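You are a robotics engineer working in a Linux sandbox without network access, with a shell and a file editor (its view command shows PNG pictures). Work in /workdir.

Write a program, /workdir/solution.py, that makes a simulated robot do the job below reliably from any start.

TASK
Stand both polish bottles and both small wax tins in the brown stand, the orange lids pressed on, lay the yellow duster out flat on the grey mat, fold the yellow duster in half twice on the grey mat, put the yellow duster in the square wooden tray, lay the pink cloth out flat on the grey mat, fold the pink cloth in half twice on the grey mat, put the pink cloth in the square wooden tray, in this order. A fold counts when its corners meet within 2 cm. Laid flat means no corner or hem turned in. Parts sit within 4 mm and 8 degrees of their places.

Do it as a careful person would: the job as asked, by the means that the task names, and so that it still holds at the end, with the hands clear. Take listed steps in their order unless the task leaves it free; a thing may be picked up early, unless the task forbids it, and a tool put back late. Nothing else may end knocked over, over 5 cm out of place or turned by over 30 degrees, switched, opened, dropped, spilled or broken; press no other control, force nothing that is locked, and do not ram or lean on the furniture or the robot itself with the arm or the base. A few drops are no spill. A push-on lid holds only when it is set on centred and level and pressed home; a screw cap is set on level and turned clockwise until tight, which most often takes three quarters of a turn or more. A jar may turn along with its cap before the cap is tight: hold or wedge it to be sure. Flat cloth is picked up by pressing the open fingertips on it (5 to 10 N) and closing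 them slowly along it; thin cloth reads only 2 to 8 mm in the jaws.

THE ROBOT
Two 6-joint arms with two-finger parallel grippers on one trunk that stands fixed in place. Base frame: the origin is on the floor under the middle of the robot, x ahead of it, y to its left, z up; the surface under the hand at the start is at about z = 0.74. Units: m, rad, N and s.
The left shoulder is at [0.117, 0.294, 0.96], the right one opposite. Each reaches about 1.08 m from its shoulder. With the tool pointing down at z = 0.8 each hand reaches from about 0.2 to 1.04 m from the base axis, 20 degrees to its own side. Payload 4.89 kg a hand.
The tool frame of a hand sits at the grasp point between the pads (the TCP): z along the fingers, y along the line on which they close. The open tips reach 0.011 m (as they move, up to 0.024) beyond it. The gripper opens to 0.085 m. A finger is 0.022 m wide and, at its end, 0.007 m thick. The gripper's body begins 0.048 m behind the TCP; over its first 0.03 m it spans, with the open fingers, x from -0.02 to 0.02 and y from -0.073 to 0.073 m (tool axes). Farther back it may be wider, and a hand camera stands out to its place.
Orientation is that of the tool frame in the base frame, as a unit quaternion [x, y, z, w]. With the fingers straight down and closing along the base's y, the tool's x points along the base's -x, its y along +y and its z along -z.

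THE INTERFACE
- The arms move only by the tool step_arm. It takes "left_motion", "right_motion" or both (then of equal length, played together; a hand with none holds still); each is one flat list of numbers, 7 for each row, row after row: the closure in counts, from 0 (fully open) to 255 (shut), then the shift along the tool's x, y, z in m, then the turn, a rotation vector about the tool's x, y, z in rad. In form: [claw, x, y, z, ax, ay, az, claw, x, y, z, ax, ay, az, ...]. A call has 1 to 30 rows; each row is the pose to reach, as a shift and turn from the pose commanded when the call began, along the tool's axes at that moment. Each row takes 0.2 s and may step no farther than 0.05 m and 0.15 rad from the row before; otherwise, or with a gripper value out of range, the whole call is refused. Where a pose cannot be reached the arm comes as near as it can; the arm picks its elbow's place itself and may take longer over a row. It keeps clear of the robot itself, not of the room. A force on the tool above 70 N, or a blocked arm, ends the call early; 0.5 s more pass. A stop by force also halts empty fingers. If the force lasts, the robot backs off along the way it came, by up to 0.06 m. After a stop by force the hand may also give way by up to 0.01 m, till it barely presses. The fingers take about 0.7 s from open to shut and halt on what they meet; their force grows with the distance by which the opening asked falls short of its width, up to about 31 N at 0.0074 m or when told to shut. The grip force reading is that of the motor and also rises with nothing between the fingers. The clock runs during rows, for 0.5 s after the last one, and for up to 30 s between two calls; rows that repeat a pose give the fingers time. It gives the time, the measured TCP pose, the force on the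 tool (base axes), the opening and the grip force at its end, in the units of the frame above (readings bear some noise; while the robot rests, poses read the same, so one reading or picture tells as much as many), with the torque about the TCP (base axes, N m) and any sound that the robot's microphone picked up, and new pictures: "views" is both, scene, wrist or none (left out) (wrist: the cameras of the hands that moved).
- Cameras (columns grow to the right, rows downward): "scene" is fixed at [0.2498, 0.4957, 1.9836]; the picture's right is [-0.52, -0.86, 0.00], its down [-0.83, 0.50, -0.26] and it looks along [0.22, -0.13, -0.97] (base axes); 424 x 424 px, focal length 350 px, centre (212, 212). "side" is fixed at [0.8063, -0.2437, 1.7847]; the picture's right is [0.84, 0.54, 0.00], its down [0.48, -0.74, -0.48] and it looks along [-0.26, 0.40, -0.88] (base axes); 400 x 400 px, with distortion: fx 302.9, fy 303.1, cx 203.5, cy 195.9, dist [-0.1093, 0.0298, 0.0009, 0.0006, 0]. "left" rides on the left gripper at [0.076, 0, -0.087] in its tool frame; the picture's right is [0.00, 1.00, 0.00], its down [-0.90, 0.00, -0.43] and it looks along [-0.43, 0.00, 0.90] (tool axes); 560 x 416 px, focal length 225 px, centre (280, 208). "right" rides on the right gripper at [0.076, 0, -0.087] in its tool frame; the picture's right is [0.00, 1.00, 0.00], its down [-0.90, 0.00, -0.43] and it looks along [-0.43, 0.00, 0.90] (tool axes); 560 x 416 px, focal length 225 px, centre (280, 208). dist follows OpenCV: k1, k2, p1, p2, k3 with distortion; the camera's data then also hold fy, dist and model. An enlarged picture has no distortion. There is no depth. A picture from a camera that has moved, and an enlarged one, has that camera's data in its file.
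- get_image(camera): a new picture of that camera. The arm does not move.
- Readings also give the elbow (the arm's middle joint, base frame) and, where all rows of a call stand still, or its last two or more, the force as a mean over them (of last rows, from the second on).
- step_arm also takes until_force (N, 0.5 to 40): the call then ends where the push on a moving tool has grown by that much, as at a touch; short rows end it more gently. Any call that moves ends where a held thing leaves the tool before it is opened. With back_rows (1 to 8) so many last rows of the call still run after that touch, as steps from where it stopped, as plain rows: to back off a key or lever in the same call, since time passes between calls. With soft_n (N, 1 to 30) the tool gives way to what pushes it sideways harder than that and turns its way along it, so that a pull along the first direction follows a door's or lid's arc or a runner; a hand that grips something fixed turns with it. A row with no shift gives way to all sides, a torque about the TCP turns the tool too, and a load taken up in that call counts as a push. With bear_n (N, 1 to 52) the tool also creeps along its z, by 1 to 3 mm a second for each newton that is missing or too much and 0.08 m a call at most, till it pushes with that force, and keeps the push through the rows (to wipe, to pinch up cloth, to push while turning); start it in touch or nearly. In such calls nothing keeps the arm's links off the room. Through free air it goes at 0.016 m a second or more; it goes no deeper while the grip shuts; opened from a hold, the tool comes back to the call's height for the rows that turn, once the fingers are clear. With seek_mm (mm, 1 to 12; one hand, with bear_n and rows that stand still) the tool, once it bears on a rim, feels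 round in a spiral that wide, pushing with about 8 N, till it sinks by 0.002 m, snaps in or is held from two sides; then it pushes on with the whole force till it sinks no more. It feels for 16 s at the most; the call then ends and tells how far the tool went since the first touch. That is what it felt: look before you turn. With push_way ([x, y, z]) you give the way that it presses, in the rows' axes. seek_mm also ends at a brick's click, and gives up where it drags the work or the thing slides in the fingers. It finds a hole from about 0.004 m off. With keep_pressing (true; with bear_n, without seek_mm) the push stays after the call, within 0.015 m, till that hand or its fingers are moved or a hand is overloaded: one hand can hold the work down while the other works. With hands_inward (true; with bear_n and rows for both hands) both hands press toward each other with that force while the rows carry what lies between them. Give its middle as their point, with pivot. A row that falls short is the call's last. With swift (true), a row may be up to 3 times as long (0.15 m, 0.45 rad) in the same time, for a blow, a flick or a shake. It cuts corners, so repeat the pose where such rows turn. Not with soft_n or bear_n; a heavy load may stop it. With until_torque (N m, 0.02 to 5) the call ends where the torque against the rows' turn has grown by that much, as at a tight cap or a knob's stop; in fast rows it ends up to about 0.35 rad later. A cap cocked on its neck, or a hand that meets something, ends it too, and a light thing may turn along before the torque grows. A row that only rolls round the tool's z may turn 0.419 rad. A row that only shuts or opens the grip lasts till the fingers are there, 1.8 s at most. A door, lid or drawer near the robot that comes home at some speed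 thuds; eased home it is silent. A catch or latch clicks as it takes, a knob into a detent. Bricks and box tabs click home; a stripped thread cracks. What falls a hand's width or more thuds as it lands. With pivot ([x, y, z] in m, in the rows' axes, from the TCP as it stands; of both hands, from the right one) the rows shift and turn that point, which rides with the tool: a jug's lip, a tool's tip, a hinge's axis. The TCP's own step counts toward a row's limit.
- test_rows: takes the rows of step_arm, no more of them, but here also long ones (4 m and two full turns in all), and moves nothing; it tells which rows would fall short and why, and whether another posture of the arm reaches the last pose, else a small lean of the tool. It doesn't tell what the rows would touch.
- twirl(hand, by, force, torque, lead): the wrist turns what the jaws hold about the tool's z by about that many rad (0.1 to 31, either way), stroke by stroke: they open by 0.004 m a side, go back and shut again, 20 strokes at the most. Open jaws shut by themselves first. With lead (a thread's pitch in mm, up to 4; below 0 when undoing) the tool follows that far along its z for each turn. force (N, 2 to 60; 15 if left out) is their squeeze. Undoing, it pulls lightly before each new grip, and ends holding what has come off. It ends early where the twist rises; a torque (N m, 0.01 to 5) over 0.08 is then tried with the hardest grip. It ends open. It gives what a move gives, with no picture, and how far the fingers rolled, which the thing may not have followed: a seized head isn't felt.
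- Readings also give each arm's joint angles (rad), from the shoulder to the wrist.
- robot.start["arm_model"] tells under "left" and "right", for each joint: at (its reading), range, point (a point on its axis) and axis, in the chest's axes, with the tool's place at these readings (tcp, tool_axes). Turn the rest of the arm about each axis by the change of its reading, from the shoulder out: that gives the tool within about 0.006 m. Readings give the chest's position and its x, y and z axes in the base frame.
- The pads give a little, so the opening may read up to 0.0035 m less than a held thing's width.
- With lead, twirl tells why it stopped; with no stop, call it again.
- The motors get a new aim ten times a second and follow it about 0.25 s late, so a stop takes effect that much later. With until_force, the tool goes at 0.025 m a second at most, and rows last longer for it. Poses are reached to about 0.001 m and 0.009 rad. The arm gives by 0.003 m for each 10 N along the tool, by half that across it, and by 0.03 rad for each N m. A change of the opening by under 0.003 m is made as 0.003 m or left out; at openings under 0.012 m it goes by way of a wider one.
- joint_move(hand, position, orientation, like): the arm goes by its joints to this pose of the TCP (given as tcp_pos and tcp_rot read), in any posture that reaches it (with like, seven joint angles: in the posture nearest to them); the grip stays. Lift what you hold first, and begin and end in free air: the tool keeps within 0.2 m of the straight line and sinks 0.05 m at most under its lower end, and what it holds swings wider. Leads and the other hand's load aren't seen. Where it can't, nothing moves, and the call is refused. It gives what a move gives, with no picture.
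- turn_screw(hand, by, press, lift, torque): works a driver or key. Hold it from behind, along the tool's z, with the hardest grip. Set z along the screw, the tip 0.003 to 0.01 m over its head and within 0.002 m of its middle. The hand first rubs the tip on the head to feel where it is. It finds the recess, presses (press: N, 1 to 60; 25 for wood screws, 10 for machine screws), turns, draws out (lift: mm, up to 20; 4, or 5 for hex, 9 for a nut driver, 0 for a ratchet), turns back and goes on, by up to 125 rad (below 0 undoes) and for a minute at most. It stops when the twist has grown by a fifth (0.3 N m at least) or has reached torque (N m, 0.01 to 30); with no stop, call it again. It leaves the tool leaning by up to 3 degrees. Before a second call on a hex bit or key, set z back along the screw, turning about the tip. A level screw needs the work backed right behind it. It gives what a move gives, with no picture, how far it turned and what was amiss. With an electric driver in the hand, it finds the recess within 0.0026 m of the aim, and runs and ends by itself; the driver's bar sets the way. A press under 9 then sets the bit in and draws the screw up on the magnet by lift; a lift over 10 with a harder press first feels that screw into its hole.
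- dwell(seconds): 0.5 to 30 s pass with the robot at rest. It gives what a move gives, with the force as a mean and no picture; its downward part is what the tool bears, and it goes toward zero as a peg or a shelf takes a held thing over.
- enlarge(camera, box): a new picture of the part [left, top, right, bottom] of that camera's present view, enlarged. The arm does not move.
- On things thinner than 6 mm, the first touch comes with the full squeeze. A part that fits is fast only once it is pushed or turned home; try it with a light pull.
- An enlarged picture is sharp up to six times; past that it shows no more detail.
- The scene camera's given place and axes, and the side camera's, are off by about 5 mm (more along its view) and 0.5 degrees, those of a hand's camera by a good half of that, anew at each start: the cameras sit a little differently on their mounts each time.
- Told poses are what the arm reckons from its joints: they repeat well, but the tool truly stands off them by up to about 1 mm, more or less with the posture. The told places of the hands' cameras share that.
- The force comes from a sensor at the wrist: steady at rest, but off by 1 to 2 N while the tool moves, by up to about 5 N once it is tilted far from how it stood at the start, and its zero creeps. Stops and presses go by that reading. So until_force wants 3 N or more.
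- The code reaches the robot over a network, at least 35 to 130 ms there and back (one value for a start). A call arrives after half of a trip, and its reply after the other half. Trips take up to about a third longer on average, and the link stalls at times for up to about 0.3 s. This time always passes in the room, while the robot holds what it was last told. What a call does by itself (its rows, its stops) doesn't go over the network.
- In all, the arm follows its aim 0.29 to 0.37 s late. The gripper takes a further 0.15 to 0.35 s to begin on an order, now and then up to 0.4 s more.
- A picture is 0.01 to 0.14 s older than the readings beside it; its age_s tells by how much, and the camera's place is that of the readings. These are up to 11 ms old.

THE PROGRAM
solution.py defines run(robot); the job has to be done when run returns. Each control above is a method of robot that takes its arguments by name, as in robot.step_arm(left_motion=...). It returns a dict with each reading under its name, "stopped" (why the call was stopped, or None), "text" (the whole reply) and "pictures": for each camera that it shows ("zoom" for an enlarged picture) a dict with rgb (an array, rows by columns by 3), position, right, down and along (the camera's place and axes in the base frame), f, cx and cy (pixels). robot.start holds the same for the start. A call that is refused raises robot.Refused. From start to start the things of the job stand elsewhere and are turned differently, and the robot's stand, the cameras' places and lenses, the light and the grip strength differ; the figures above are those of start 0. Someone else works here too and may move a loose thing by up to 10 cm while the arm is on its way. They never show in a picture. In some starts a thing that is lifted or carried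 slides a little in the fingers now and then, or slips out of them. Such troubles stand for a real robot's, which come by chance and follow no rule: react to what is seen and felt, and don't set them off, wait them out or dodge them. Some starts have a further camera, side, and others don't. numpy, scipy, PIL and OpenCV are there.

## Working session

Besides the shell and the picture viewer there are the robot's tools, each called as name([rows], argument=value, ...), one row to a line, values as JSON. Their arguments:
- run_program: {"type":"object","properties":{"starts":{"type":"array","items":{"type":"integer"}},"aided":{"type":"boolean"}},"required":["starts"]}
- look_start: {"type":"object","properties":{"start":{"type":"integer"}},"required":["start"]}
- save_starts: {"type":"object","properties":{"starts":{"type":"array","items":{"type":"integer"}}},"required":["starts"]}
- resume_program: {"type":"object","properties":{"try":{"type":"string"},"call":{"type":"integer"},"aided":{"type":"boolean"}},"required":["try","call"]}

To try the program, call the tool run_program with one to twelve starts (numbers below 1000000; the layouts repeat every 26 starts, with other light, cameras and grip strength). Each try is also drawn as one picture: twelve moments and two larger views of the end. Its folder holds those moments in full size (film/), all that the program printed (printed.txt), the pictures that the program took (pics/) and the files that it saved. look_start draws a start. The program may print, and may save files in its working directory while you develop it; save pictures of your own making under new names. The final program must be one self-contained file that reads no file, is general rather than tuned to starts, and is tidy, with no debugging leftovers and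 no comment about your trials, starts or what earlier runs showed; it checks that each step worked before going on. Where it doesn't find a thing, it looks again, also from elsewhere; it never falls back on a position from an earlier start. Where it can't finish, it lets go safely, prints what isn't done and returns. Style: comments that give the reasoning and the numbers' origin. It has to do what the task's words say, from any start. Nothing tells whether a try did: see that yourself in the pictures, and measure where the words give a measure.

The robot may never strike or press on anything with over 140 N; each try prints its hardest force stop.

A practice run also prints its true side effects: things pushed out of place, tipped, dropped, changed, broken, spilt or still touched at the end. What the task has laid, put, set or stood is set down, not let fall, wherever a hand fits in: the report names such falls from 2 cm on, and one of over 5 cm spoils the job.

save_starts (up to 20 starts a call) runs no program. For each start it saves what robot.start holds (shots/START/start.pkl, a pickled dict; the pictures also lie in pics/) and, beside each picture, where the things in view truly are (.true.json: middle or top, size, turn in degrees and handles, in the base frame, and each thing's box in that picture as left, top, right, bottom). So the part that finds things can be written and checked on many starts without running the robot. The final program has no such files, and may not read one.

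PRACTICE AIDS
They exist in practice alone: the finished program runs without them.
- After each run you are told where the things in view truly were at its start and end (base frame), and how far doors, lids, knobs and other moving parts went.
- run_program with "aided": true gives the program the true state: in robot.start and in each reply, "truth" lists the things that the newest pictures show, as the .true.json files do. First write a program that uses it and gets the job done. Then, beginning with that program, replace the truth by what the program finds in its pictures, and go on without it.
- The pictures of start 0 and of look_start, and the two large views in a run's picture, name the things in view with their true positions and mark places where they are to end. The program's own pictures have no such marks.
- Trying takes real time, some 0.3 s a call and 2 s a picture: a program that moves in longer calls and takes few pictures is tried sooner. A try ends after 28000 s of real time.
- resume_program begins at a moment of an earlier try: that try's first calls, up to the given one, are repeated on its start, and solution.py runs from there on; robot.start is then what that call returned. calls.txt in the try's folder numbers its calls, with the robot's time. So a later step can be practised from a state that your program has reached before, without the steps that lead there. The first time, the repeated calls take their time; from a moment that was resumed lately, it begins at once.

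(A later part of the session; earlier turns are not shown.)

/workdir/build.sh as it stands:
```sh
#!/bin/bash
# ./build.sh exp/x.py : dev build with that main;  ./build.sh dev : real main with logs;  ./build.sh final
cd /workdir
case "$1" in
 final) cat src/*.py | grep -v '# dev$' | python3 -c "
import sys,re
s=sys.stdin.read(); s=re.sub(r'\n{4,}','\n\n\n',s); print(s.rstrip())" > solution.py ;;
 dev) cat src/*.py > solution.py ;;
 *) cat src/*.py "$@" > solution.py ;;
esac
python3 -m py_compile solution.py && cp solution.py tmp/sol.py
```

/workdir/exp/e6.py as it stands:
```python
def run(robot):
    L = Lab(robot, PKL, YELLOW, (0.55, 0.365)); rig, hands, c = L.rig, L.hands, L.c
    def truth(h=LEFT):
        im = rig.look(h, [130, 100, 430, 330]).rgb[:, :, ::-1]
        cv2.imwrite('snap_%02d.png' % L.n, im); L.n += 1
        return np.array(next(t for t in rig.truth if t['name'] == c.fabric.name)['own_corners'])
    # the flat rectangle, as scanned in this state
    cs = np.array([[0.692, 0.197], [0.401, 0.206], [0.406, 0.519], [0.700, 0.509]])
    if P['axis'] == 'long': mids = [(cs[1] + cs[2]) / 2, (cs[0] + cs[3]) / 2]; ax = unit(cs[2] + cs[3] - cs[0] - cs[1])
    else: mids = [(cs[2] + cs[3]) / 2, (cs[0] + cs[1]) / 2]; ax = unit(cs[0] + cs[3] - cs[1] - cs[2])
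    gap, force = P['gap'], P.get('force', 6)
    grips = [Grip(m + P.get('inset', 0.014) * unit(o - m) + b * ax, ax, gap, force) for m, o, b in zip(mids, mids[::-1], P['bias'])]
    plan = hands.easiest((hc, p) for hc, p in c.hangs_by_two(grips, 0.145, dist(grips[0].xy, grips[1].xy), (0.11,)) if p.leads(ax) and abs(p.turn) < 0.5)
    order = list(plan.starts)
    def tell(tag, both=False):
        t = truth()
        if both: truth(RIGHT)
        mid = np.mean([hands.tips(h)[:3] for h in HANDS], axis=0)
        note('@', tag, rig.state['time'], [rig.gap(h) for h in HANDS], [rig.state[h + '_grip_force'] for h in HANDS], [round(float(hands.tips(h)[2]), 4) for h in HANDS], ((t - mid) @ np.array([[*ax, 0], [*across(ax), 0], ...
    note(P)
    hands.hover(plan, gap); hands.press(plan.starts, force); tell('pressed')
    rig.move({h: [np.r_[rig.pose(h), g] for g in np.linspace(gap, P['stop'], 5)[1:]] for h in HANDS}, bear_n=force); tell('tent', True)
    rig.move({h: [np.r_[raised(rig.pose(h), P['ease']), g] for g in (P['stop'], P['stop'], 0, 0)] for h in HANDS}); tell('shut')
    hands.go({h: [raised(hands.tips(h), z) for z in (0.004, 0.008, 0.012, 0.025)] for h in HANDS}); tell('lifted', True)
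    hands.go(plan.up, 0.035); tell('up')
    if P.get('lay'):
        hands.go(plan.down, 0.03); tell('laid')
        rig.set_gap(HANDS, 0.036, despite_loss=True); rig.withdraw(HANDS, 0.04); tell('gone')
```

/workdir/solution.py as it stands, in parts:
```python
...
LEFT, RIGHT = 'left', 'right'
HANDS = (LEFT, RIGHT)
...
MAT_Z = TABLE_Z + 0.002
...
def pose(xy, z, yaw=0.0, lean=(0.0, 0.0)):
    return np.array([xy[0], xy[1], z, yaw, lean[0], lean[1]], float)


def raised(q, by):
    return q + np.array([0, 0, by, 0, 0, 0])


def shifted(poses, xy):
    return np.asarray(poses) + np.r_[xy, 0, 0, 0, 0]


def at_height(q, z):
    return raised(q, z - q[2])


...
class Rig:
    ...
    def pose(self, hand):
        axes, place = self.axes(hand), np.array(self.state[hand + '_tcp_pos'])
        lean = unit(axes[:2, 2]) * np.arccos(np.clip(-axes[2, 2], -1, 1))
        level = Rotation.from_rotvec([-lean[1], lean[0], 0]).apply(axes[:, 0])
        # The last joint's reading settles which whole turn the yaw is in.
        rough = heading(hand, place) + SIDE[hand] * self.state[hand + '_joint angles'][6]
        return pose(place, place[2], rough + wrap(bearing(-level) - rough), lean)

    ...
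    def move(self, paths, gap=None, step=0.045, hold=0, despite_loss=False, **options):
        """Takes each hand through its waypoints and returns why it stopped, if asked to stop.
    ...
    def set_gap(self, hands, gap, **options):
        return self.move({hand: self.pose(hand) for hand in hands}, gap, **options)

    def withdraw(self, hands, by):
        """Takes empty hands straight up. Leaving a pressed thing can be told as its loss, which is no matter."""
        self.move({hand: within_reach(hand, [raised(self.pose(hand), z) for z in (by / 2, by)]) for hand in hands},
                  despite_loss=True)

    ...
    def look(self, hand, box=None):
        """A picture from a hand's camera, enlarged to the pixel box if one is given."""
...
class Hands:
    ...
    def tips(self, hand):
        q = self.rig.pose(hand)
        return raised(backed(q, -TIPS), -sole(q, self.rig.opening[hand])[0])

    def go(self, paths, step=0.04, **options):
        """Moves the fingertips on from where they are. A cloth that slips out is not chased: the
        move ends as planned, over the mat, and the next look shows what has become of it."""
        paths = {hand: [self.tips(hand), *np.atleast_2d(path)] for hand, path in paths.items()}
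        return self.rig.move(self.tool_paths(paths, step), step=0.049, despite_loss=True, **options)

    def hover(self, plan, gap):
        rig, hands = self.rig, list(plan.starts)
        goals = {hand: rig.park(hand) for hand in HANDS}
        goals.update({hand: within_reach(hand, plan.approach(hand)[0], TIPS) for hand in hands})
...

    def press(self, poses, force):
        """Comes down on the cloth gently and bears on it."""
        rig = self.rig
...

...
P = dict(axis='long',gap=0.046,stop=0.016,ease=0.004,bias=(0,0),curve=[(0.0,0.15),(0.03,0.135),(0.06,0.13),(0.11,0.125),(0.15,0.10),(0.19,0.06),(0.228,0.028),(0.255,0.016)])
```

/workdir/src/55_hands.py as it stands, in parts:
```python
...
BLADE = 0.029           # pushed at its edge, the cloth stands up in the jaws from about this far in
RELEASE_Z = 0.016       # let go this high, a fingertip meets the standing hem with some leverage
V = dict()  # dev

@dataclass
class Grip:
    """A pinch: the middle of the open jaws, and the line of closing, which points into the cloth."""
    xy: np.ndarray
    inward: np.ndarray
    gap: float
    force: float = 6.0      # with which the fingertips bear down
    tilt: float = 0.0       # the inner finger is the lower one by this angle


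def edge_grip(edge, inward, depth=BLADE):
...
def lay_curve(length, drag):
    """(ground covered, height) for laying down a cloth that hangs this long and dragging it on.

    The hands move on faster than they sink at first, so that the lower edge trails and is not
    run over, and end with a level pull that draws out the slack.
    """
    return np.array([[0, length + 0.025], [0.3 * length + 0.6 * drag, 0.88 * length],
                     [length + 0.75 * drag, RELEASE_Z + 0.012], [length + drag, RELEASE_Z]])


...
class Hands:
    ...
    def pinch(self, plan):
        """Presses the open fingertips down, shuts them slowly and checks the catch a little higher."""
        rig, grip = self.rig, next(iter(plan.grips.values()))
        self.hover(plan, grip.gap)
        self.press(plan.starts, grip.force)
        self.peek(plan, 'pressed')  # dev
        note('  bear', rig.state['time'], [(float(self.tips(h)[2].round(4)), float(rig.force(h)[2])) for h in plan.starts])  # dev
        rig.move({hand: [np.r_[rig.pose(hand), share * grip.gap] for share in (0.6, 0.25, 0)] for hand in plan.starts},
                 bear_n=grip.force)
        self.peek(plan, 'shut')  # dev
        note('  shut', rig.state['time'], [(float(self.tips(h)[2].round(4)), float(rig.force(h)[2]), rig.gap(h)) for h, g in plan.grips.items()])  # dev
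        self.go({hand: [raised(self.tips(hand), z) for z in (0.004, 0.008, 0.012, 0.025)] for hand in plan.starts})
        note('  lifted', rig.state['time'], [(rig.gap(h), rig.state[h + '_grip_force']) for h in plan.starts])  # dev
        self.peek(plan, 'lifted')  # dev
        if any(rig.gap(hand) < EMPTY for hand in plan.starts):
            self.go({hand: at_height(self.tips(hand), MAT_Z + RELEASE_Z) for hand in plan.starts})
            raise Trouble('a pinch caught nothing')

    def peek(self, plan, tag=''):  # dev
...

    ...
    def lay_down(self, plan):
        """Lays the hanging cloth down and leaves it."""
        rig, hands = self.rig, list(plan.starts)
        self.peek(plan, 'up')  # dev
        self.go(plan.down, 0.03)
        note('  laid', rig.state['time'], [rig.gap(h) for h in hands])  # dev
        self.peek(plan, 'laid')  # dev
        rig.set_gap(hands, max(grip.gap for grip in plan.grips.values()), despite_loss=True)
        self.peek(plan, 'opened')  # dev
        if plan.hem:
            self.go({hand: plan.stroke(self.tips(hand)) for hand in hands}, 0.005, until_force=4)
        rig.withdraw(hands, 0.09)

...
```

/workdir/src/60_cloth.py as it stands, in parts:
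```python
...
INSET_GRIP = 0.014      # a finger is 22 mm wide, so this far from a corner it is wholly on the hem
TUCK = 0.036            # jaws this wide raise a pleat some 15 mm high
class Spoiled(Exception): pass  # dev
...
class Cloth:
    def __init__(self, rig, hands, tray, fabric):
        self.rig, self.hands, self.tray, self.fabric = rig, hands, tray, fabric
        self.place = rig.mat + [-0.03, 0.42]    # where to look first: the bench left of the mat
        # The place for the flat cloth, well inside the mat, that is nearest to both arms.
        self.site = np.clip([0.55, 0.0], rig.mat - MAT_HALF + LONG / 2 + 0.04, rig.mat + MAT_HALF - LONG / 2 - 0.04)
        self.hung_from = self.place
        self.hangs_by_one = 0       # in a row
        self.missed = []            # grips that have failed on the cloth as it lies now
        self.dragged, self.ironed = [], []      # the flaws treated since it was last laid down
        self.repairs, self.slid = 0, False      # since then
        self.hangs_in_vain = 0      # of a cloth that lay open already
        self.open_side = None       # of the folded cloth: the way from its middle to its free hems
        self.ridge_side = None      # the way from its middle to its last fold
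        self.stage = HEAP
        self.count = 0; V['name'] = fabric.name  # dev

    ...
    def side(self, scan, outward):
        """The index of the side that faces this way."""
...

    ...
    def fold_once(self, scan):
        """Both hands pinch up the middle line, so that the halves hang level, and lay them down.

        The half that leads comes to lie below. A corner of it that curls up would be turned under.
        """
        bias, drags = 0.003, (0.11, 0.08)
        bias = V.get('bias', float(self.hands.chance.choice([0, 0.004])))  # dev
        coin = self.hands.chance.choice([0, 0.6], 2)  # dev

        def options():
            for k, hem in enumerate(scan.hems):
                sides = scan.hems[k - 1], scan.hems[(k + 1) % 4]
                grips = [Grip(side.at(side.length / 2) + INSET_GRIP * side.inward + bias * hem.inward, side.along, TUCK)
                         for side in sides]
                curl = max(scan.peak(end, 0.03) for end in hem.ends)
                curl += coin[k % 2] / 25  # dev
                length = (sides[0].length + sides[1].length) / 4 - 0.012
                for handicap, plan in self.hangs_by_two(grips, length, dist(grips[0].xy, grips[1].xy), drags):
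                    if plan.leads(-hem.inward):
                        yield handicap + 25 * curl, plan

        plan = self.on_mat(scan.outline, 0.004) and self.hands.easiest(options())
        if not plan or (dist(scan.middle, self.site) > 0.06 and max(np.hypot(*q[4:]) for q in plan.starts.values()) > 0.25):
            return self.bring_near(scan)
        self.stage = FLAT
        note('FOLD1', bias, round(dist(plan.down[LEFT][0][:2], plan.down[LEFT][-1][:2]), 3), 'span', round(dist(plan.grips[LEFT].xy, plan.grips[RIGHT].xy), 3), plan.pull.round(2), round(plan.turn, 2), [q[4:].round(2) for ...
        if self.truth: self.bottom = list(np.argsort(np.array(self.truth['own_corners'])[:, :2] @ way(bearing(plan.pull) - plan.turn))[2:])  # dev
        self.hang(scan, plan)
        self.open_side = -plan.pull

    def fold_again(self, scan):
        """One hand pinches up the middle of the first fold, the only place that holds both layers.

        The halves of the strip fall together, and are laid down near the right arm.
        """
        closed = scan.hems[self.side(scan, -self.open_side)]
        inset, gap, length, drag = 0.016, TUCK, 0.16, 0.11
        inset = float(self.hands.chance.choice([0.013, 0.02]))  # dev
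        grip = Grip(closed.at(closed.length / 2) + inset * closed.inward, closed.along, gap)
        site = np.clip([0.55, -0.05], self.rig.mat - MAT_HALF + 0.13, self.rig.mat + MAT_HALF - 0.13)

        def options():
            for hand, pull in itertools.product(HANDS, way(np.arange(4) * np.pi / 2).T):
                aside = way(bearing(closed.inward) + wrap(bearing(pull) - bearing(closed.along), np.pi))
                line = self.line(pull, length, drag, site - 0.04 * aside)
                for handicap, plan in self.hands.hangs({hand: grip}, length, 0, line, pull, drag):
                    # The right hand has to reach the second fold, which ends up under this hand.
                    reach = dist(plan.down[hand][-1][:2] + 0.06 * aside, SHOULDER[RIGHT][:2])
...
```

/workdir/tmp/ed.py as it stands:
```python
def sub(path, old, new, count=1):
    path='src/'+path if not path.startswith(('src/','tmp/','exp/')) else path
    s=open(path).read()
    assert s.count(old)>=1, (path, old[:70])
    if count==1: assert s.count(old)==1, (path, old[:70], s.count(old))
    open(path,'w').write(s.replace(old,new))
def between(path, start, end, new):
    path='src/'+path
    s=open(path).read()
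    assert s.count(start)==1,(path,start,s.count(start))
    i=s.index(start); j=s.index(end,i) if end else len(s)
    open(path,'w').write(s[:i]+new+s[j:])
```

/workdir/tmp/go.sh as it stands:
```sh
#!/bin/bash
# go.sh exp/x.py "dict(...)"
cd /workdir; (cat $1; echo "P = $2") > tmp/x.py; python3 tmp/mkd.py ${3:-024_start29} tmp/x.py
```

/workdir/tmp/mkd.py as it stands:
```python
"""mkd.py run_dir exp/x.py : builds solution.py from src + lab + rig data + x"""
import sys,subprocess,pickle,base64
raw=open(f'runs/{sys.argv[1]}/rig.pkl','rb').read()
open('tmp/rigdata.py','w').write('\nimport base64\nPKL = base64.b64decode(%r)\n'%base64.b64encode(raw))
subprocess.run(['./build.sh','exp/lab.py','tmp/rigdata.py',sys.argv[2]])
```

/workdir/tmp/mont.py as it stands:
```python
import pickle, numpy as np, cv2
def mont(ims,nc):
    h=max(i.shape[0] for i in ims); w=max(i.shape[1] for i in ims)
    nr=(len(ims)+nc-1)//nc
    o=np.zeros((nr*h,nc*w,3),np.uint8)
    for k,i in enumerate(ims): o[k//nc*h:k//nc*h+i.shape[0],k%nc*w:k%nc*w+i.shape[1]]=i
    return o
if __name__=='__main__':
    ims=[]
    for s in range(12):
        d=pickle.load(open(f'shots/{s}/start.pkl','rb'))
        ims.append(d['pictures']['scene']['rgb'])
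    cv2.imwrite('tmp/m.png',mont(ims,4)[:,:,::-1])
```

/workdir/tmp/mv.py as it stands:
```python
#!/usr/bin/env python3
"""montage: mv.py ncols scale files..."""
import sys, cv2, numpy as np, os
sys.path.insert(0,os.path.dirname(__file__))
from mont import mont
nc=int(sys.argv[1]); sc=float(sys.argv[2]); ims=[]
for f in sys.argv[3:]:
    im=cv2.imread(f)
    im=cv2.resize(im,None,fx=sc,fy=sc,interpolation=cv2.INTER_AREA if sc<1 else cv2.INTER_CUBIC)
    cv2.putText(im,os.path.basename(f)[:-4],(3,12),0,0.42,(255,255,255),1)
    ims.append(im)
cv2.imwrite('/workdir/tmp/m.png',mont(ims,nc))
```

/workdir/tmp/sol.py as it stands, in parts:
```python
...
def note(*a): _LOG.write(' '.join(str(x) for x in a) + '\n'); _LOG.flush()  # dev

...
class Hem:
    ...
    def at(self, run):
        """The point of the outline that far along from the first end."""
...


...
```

resume_program(try="024_start29", call=313, aided=true)

```text
start 29: the program ran to its end; ended at 599 s after 15 calls; force stops 0; side effects: duster is still touched; picture: runs/035_start29/film.png
truly, at the start (base frame, m): small wax tin middle [0.399, -0.076, 0.758], turned 14.0 degrees; polish bottle middle [0.44, -0.148, 0.783], turned -51.0 degrees; small wax tin middle [0.496, -0.044, 0.758], turned -74.0 degrees; polish bottle middle [0.378, 0.015, 0.783], turned -159.0 degrees; orange tin lid middle [0.344, -0.177, 0.747], turned -64.0 degrees; orange tin lid middle [0.494, 0.054, 0.747], turned -16.0 degrees; yellow duster middle [0.465, 0.808, 0.759], its own corners [[0.449, 0.692, 0.742], [0.496, 0.772, 0.741], [0.451, 0.917, 0.759], [0.423, 0.727, 0.76]], 19% lying open; grey mat top [0.605, 0.355, 0.742], turned -90.0 degrees; cloth tray top [0.776, -0.075, 0.747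], turned -86.0 degrees; pink cloth middle [0.734, 0.73, 0.763], its own corners [[0.707, 0.823, 0.741], [0.712, 0.777, 0.741], [0.723, 0.674, 0.783], [0.68, 0.757, 0.741]], 24% lying open; brown polish stand middle [0.59, -0.056, 0.755], turned -90.0 degrees
truly, at the end (base frame, m): small wax tin middle [0.592, 0.035, 0.772], turned 11.0 degrees; polish bottle middle [0.59, -0.156, 0.797], turned -49.0 degrees; small wax tin middle [0.592, -0.034, 0.772], turned -29.0 degrees; polish bottle middle [0.591, -0.097, 0.797], turned -160.0 degrees; orange tin lid middle [0.592, 0.035, 0.786], turned -62.0 degrees; orange tin lid middle [0.592, -0.034, 0.786], turned -24.0 degrees; yellow duster middle [0.55, 0.145, 0.878], its own corners [[0.686, 0.138, 0.805], [0.429, 0.113, 0.822], [0.404, 0.168, 0.81], [0.697, 0.158, 0.808]], 9% lying open; grey mat top [0.605, 0.355, 0.742], turned -90.0 degrees; cloth tray top [0.776, -0.075, 0.747], turned -86.0 degrees; pink cloth middle [0.734, 0.73, 0.763], its own corners [[0.707, 0.823, 0.741], [0.712, 0.777, 0.741], [0.723, 0.674, 0.783], [0.68, 0.757, 0.741]], 24% lying open; brown polish stand middle [0.591, -0.056, 0.755], turned -90.0 degrees; square wooden tray middle [0.776, -0.075, 0.757], turned -86.0 degrees
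```

```bash
cd /workdir; d=$(ls -d runs/* | tail -1); echo $d; cut -c1-330 $d/log.txt; python3 tmp/mv.py 4 0.8 $d/snap_*.png
```

```text
runs/035_start29
  plans 6 0.13
{'axis': 'long', 'gap': 0.046, 'stop': 0.016, 'ease': 0.004, 'bias': (0, 0), 'curve': [(0.0, 0.15), (0.03, 0.135), (0.06, 0.13), (0.11, 0.125), (0.15, 0.1), (0.19, 0.06), (0.228, 0.028), (0.255, 0.016)]}
@ pressed 587.6 [0.0462, 0.0462] [0.9, 1.1] [0.7409, 0.7417] [[-153, -135, 15], [-129, 125, 27], [157, 146, 11], [156, -147, 2]]
@ tent 590.3 [0.016, 0.016] [0.1, 0.9] [0.7435, 0.7442] [[-139, -138, 11], [-114, 125, 24], [144, 146, 8], [141, -148, -1]]
@ shut 592.8 [0.0024, 0.0024] [37.3, 37.2] [0.7452, 0.7446] [[-140, -136, 11], [-112, 124, 23], [139, 148, 6], [138, -147, -2]]
@ lifted 594.5 [0.0024, 0.0024] [37.7, 38.0] [0.7699, 0.769] [[-136, -138, -14], [-111, 122, -1], [133, 146, -17], [131, -148, -26]]
@ up 599.0 [0.0024, 0.0024] [37.6, 37.4] [0.9467, 0.9461] [[-2, -136, -141], [-31, 121, -125], [24, 146, -136], [18, -146, -138]]
```

View /workdir/tmp/m.png

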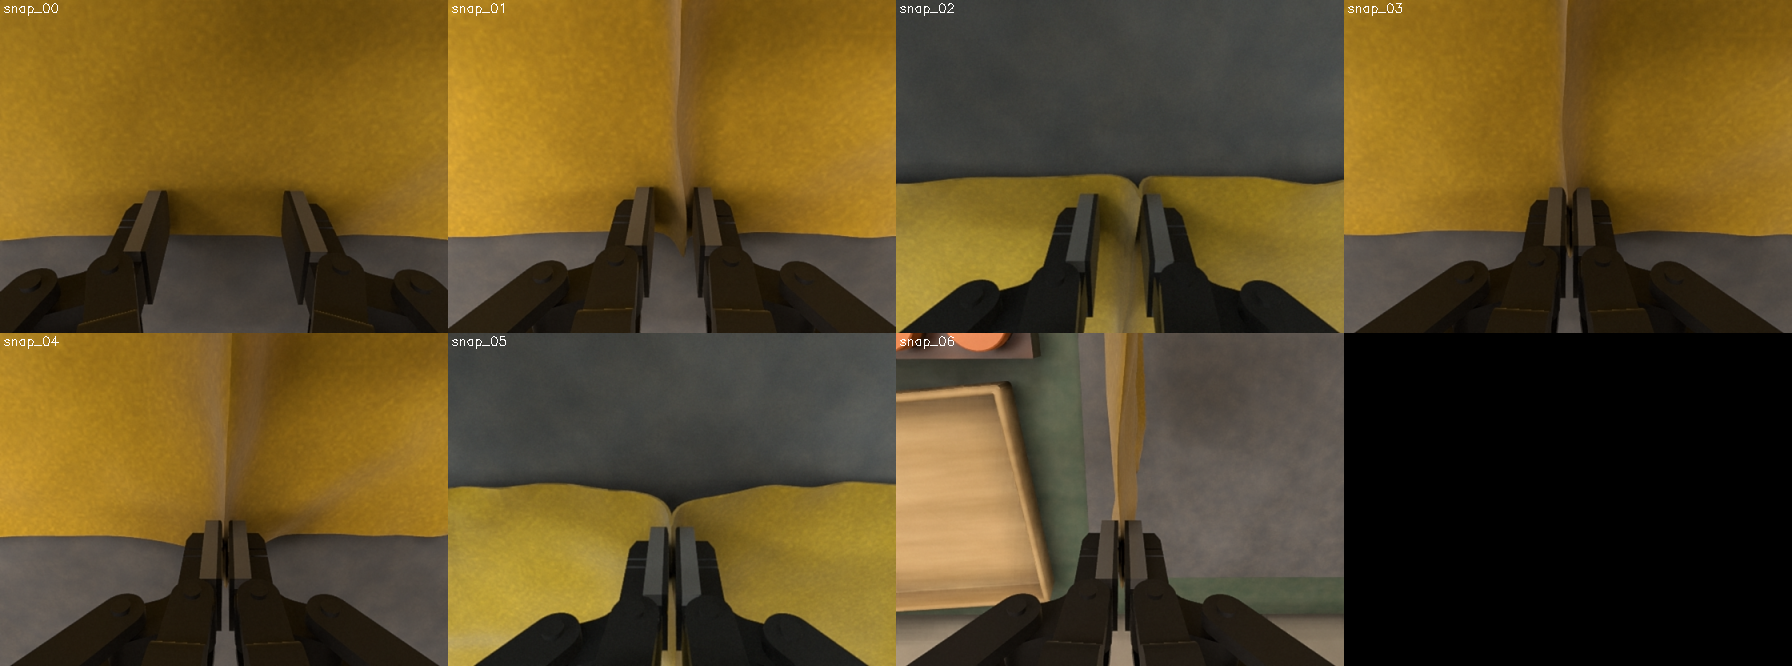

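```bash
cd /workdir && export PYTHONPATH=$PYTHONPATH:tmp && sed -i "s#    path='src/'+path\$#    path='src/'+path if not path.startswith(('src/','tmp/','exp/')) else path#" tmp/ed.py && python3 - <<'E'
from ed import *
between('exp/e6.py',"    hands.hover(plan, gap)",None,"""    hands.hover(plan, gap); hands.press(plan.starts, force)
    rig.move({h: [np.r_[rig.pose(h), g] for g in np.linspace(gap, P['stop'], 5)[1:]] for h in HANDS}, bear_n=force)
    rig.move({h: [np.r_[raised(rig.pose(h), P['ease']), g] for g in (P['stop'], P['stop'], 0, 0)] for h in HANDS})
    hands.go({h: [raised(hands.tips(h), z) for z in (0.004, 0.008, 0.012, 0.025)] for h in HANDS})
    hands.go(plan.up, 0.035); tell('up')
    for run, z in P['curve']:
        hands.go({h: at_height(shifted(plan.down[h][0], run * plan.pull), MAT_Z + z) for h in HANDS}, 0.02); tell('%.3f %.3f' % (run, z))
    rig.set_gap(HANDS, 0.036, despite_loss=True); rig.withdraw(HANDS, 0.04); tell('gone')
""")
sub('exp/e6.py',"def truth(h=LEFT):\n        im = rig.look(h, [130, 100, 430, 330])","def truth(h=RIGHT):\n        im = rig.look(h, [110, 130, 450, 382])")
E
tmp/go.sh exp/e6.py "dict(axis='long',gap=0.046,stop=0.016,ease=0.004,bias=(0.005,-0.005),curve=[(0.0,0.15),(0.03,0.135),(0.06,0.13),(0.11,0.125),(0.15,0.10),(0.19,0.06),(0.228,0.028),(0.255,0.016)])" && grep -c curve solution.py
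```

```text
4
```

resume_program(try="024_start29", call=313, aided=true)

```text
start 29: the program ran to its end; ended at 613 s after 28 calls; force stops 0; side effects: none; picture: runs/036_start29/film.png
truly, at the start (base frame, m): small wax tin middle [0.399, -0.076, 0.758], turned 14.0 degrees; polish bottle middle [0.44, -0.148, 0.783], turned -51.0 degrees; small wax tin middle [0.496, -0.044, 0.758], turned -74.0 degrees; polish bottle middle [0.378, 0.015, 0.783], turned -159.0 degrees; orange tin lid middle [0.344, -0.177, 0.747], turned -64.0 degrees; orange tin lid middle [0.494, 0.054, 0.747], turned -16.0 degrees; yellow duster middle [0.465, 0.808, 0.759], its own corners [[0.449, 0.692, 0.742], [0.496, 0.772, 0.741], [0.451, 0.917, 0.759], [0.423, 0.727, 0.76]], 19% lying open; grey mat top [0.605, 0.355, 0.742], turned -90.0 degrees; cloth tray top [0.776, -0.075, 0.747], turned -86.0 degrees; pink cloth middle [0.734, 0.73, 0.763], its own corners [[0.707, 0.823, 0.741], [0.712, 0.777, 0.741], [0.723, 0.674, 0.783], [0.68, 0.757, 0.741]], 24% lying open; brown polish stand middle [0.59, -0.056, 0.755], turned -90.0 degrees
truly, at the end (base frame, m): small wax tin middle [0.592, 0.035, 0.772], turned 11.0 degrees; polish bottle middle [0.59, -0.156, 0.797], turned -49.0 degrees; small wax tin middle [0.592, -0.034, 0.772], turned -29.0 degrees; polish bottle middle [0.591, -0.097, 0.797], turned -160.0 degrees; orange tin lid middle [0.592, 0.035, 0.786], turned -62.0 degrees; orange tin lid middle [0.592, -0.034, 0.786], turned -24.0 degrees; yellow duster middle [0.551, 0.341, 0.745], its own corners [[0.695, 0.277, 0.76], [0.435, 0.289, 0.77], [0.398, 0.271, 0.743], [0.695, 0.264, 0.746]], 51% lying open; grey mat top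 [0.605, 0.355, 0.742], turned -90.0 degrees; cloth tray top [0.776, -0.075, 0.747], turned -86.0 degrees; pink cloth middle [0.734, 0.73, 0.763], its own corners [[0.707, 0.823, 0.741], [0.712, 0.777, 0.741], [0.723, 0.674, 0.783], [0.68, 0.757, 0.741]], 24% lying open
```

```bash
cd /workdir; d=$(ls -d runs/* | tail -1); echo $d; cut -c1-330 $d/log.txt; python3 tmp/mv.py 4 0.8 $d/snap_*.png
```

```text
runs/036_start29
  plans 6 0.14
{'axis': 'long', 'gap': 0.046, 'stop': 0.016, 'ease': 0.004, 'bias': (0.005, -0.005), 'curve': [(0.0, 0.15), (0.03, 0.135), (0.06, 0.13), (0.11, 0.125), (0.15, 0.1), (0.19, 0.06), (0.228, 0.028), (0.255, 0.016)]}
@ up 598.3 [0.0024, 0.0024] [38.1, 37.0] [0.9477, 0.9477] [[-11, -146, -126], [-29, 117, -124], [23, 147, -137], [16, -146, -140]]
@ 0.000 0.150 599.8 [0.0024, 0.0024] [38.1, 37.7] [0.892, 0.8921] [[-13, -146, -125], [-32, 118, -123], [19, 148, -137], [12, -146, -141]]
@ 0.030 0.135 601.0 [0.0024, 0.0024] [37.7, 37.8] [0.8773, 0.8771] [[-41, -147, -118], [-48, 125, -117], [6, 142, -131], [-13, -145, -134]]
@ 0.060 0.130 602.3 [0.0024, 0.0024] [37.5, 38.1] [0.8717, 0.8722] [[-34, -142, -115], [-60, 119, -106], [-25, 144, -129], [-29, -147, -129]]
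@ 0.110 0.125 603.9 [0.0024, 0.0024] [37.5, 37.6] [0.8667, 0.8671] [[-45, -142, -109], [-60, 120, -97], [-51, 147, -122], [-43, -147, -124]]
@ 0.150 0.100 605.4 [0.0024, 0.0024] [37.7, 38.2] [0.8425, 0.8416] [[-64, -144, -82], [-70, 115, -69], [-81, 145, -99], [-73, -148, -99]]
@ 0.190 0.060 606.9 [0.0024, 0.0024] [37.6, 38.2] [0.801, 0.8017] [[-93, -148, -41], [-92, 112, -30], [-113, 147, -58], [-106, -149, -56]]
@ 0.228 0.028 608.5 [0.0024, 0.0024] [38.1, 38.1] [0.7701, 0.7698] [[-114, -148, -10], [-109, 113, 0], [-129, 148, -27], [-127, -150, -24]]
@ 0.255 0.016 609.9 [0.0024, 0.0024] [37.7, 37.9] [0.7579, 0.7578] [[-119, -148, 2], [-113, 114, 12], [-131, 150, -15], [-132, -148, -12]]
@ gone 612.8 [0.0364, 0.0364] [0.0, 0.1] [0.7979, 0.7977] [[-119, -148, -38], [-112, 112, -28], [-131, 149, -55], [-132, -148, -52]]
```

View /workdir/tmp/m.png

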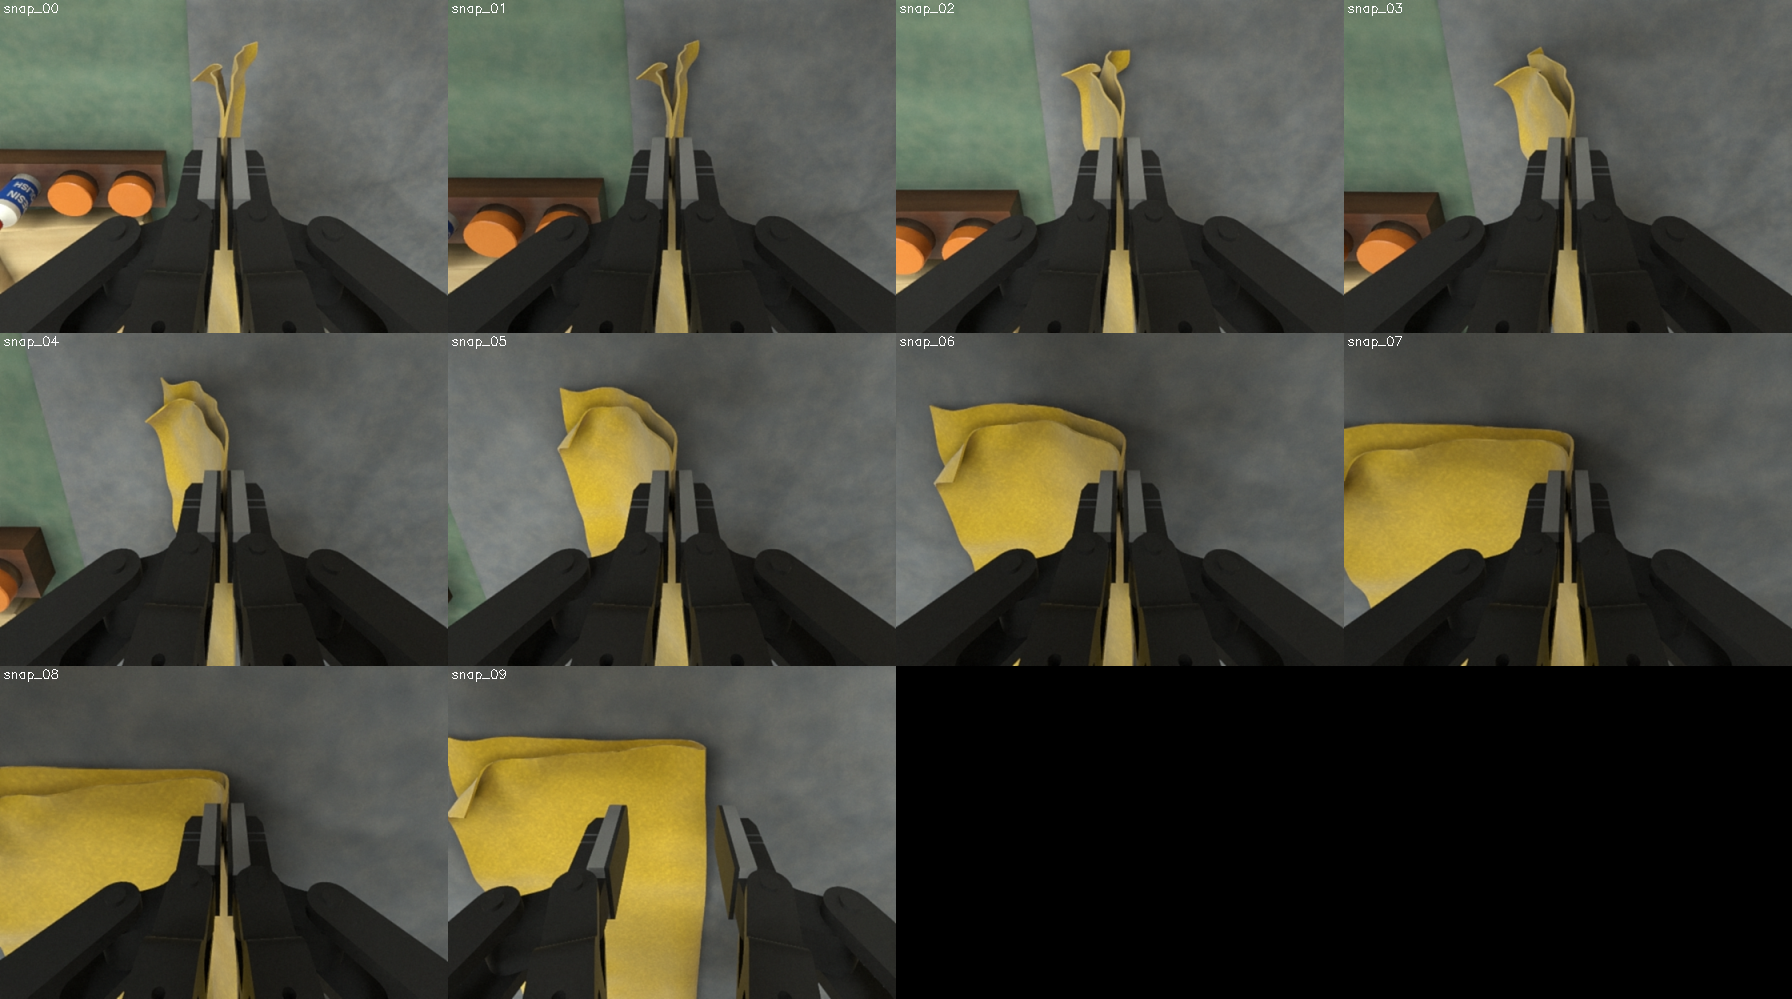

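```bash
cd /workdir && export PYTHONPATH=$PYTHONPATH:tmp && python3 - <<'E'
from ed import *
sub('55_hands.py',"""    tilt: float = 0.0       # the inner finger is the lower one by this angle
""","""    tilt: float = 0.0       # the inner finger is the lower one by this angle
    pleat: bool = False     # whether it is to raise an even pleat, with both fingers on flat cloth
""")
between('55_hands.py',"    The hands move on faster than they sink at first","@dataclass\nclass Plan",'''    At first the lower edge just trails. That unrolls it, and evens out two layers while they can
    still slip: once one lies on the other they cling harder than the mat holds them.
    """
    return np.array([[0, length + 0.025], [0.2 * drag, length - 0.003], [drag, 0.9 * length],
                     [length + 0.8 * drag, RELEASE_Z + 0.012], [length + drag + 0.005, RELEASE_Z]])


''')
between('55_hands.py',"        rig.move({hand: [np.r_[rig.pose(hand), share * grip.gap] for share","        self.peek(plan, 'shut')",
"""        gaps = np.linspace(grip.gap, PLEAT, 5)[1:] if grip.pleat else grip.gap * np.array([0.6, 0.25, 0])
        rig.move({hand: [np.r_[rig.pose(hand), gap] for gap in gaps] for hand in plan.starts}, bear_n=grip.force)
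        if grip.pleat:      # it stands by now, and fingers that bore down any longer would drag it askew
            rig.move({hand: [np.r_[raised(rig.pose(hand), 0.004), gap] for gap in (PLEAT, PLEAT, 0, 0)] for hand in plan.starts})
""")
sub('55_hands.py',"RELEASE_Z = 0.016 ","PLEAT = 0.016           # the jaws' opening at which a pleat has risen fully\nRELEASE_Z = 0.016 ")
sub('60_cloth.py',"TUCK = 0.036            # jaws this wide raise a pleat some 15 mm high","TUCK = 0.046            # jaws this wide raise a sharp pleat; 8 mm less may miss, 8 mm more make a loop")
sub('60_cloth.py',"""        bias, drags = 0.003, (0.11, 0.08)
        bias = V.get('bias', float(self.hands.chance.choice([0, 0.004])))  # dev
""","""        drags = (0.11, 0.08)
""")
sub('60_cloth.py',"INSET_GRIP * side.inward + bias * hem.inward, side.along, TUCK)\n                         for side in sides]","INSET_GRIP * side.inward, side.along, TUCK, pleat=True) for side in sides]")
sub('60_cloth.py',"(sides[0].length + sides[1].length) / 4 - 0.012","(sides[0].length + sides[1].length) / 4 - 0.018")
sub('60_cloth.py',"note('FOLD1', bias, ","note('FOLD1', ")
sub('60_cloth.py',"""        inset = float(self.hands.chance.choice([0.013, 0.02]))  # dev
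        grip = Grip(closed.at(closed.length / 2) + inset * closed.inward, closed.along, gap)
""","""        inset = float(self.hands.chance.choice([0.014, 0.02]))  # dev
        gap = float(self.hands.chance.choice([0.036, 0.046, 0.046]))  # dev
        grip = Grip(closed.at(closed.length / 2) + inset * closed.inward, closed.along, gap, pleat=gap > 0.04)
""")
sub('60_cloth.py',"        rig.set_gap(hands" if False else "        coin = self.hands.chance.choice([0, 0.6], 2)  # dev\n","        coin = self.hands.chance.choice([0, 0.5], 2)  # dev\n")
E
grep -n "set_gap(hands, max" src/55_hands.py; ./build.sh dev && timeout 500 python3 tmp/t22.py 0 2>&1 | tail -25
```

```text
251:        rig.set_gap(hands, max(grip.gap for grip in plan.grips.values()), despite_loss=True)
Traceback (most recent call last):
  File "/workdir/tmp/t22.py", line 17, in <module>
    c.fold_once(sc)
    ~~~~~~~~~~~^^^^
  File "/workdir/tmp/sol.py", line 2043, in fold_once
    if self.truth: self.bottom = list(np.argsort(np.array(self.truth['own_corners'])[:, :2] @ way(bearing(plan.pull) - plan.turn))[2:])  # dev
       ^^^^^^^^^^
AttributeError: 'Cloth' object has no attribute 'truth'
== 0 [0.605 0.405]
   plans 192 0.79 | FOLD1 0.242 span 0.284 [1. 0.] -0.05 [([0., 0.]), ([-0.,  0.])] 0.9s
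```

```bash
cd /workdir && export PYTHONPATH=$PYTHONPATH:tmp && sed -i "s/self.count = 0; V\['name'\] = fabric.name  # dev/self.count = 0; V['name'] = fabric.name; self.truth = None  # dev/" src/60_cloth.py && ./build.sh dev && timeout 500 python3 tmp/t22.py 0 2>&1 | tail -25
```

```text
== 0 [0.605 0.405]
   plans 192 0.79 | FOLD1 0.242 span 0.284 [1. 0.] -0.05 [([0., 0.]), ([-0.,  0.])] | plans 12 0.01 | FOLD2 0.014 0.036 0.11 [-0. -1.] -0.0 ['left'] [([0., 0.])] | onmat True [-0.05 -0.11] | plans 16 0.19 | STOW [0.07 1.  ] 0.31 flip 0.132 [ 0. -0.] [[0.0, 0.0], [0.0, 0.0]] 1.0s
```

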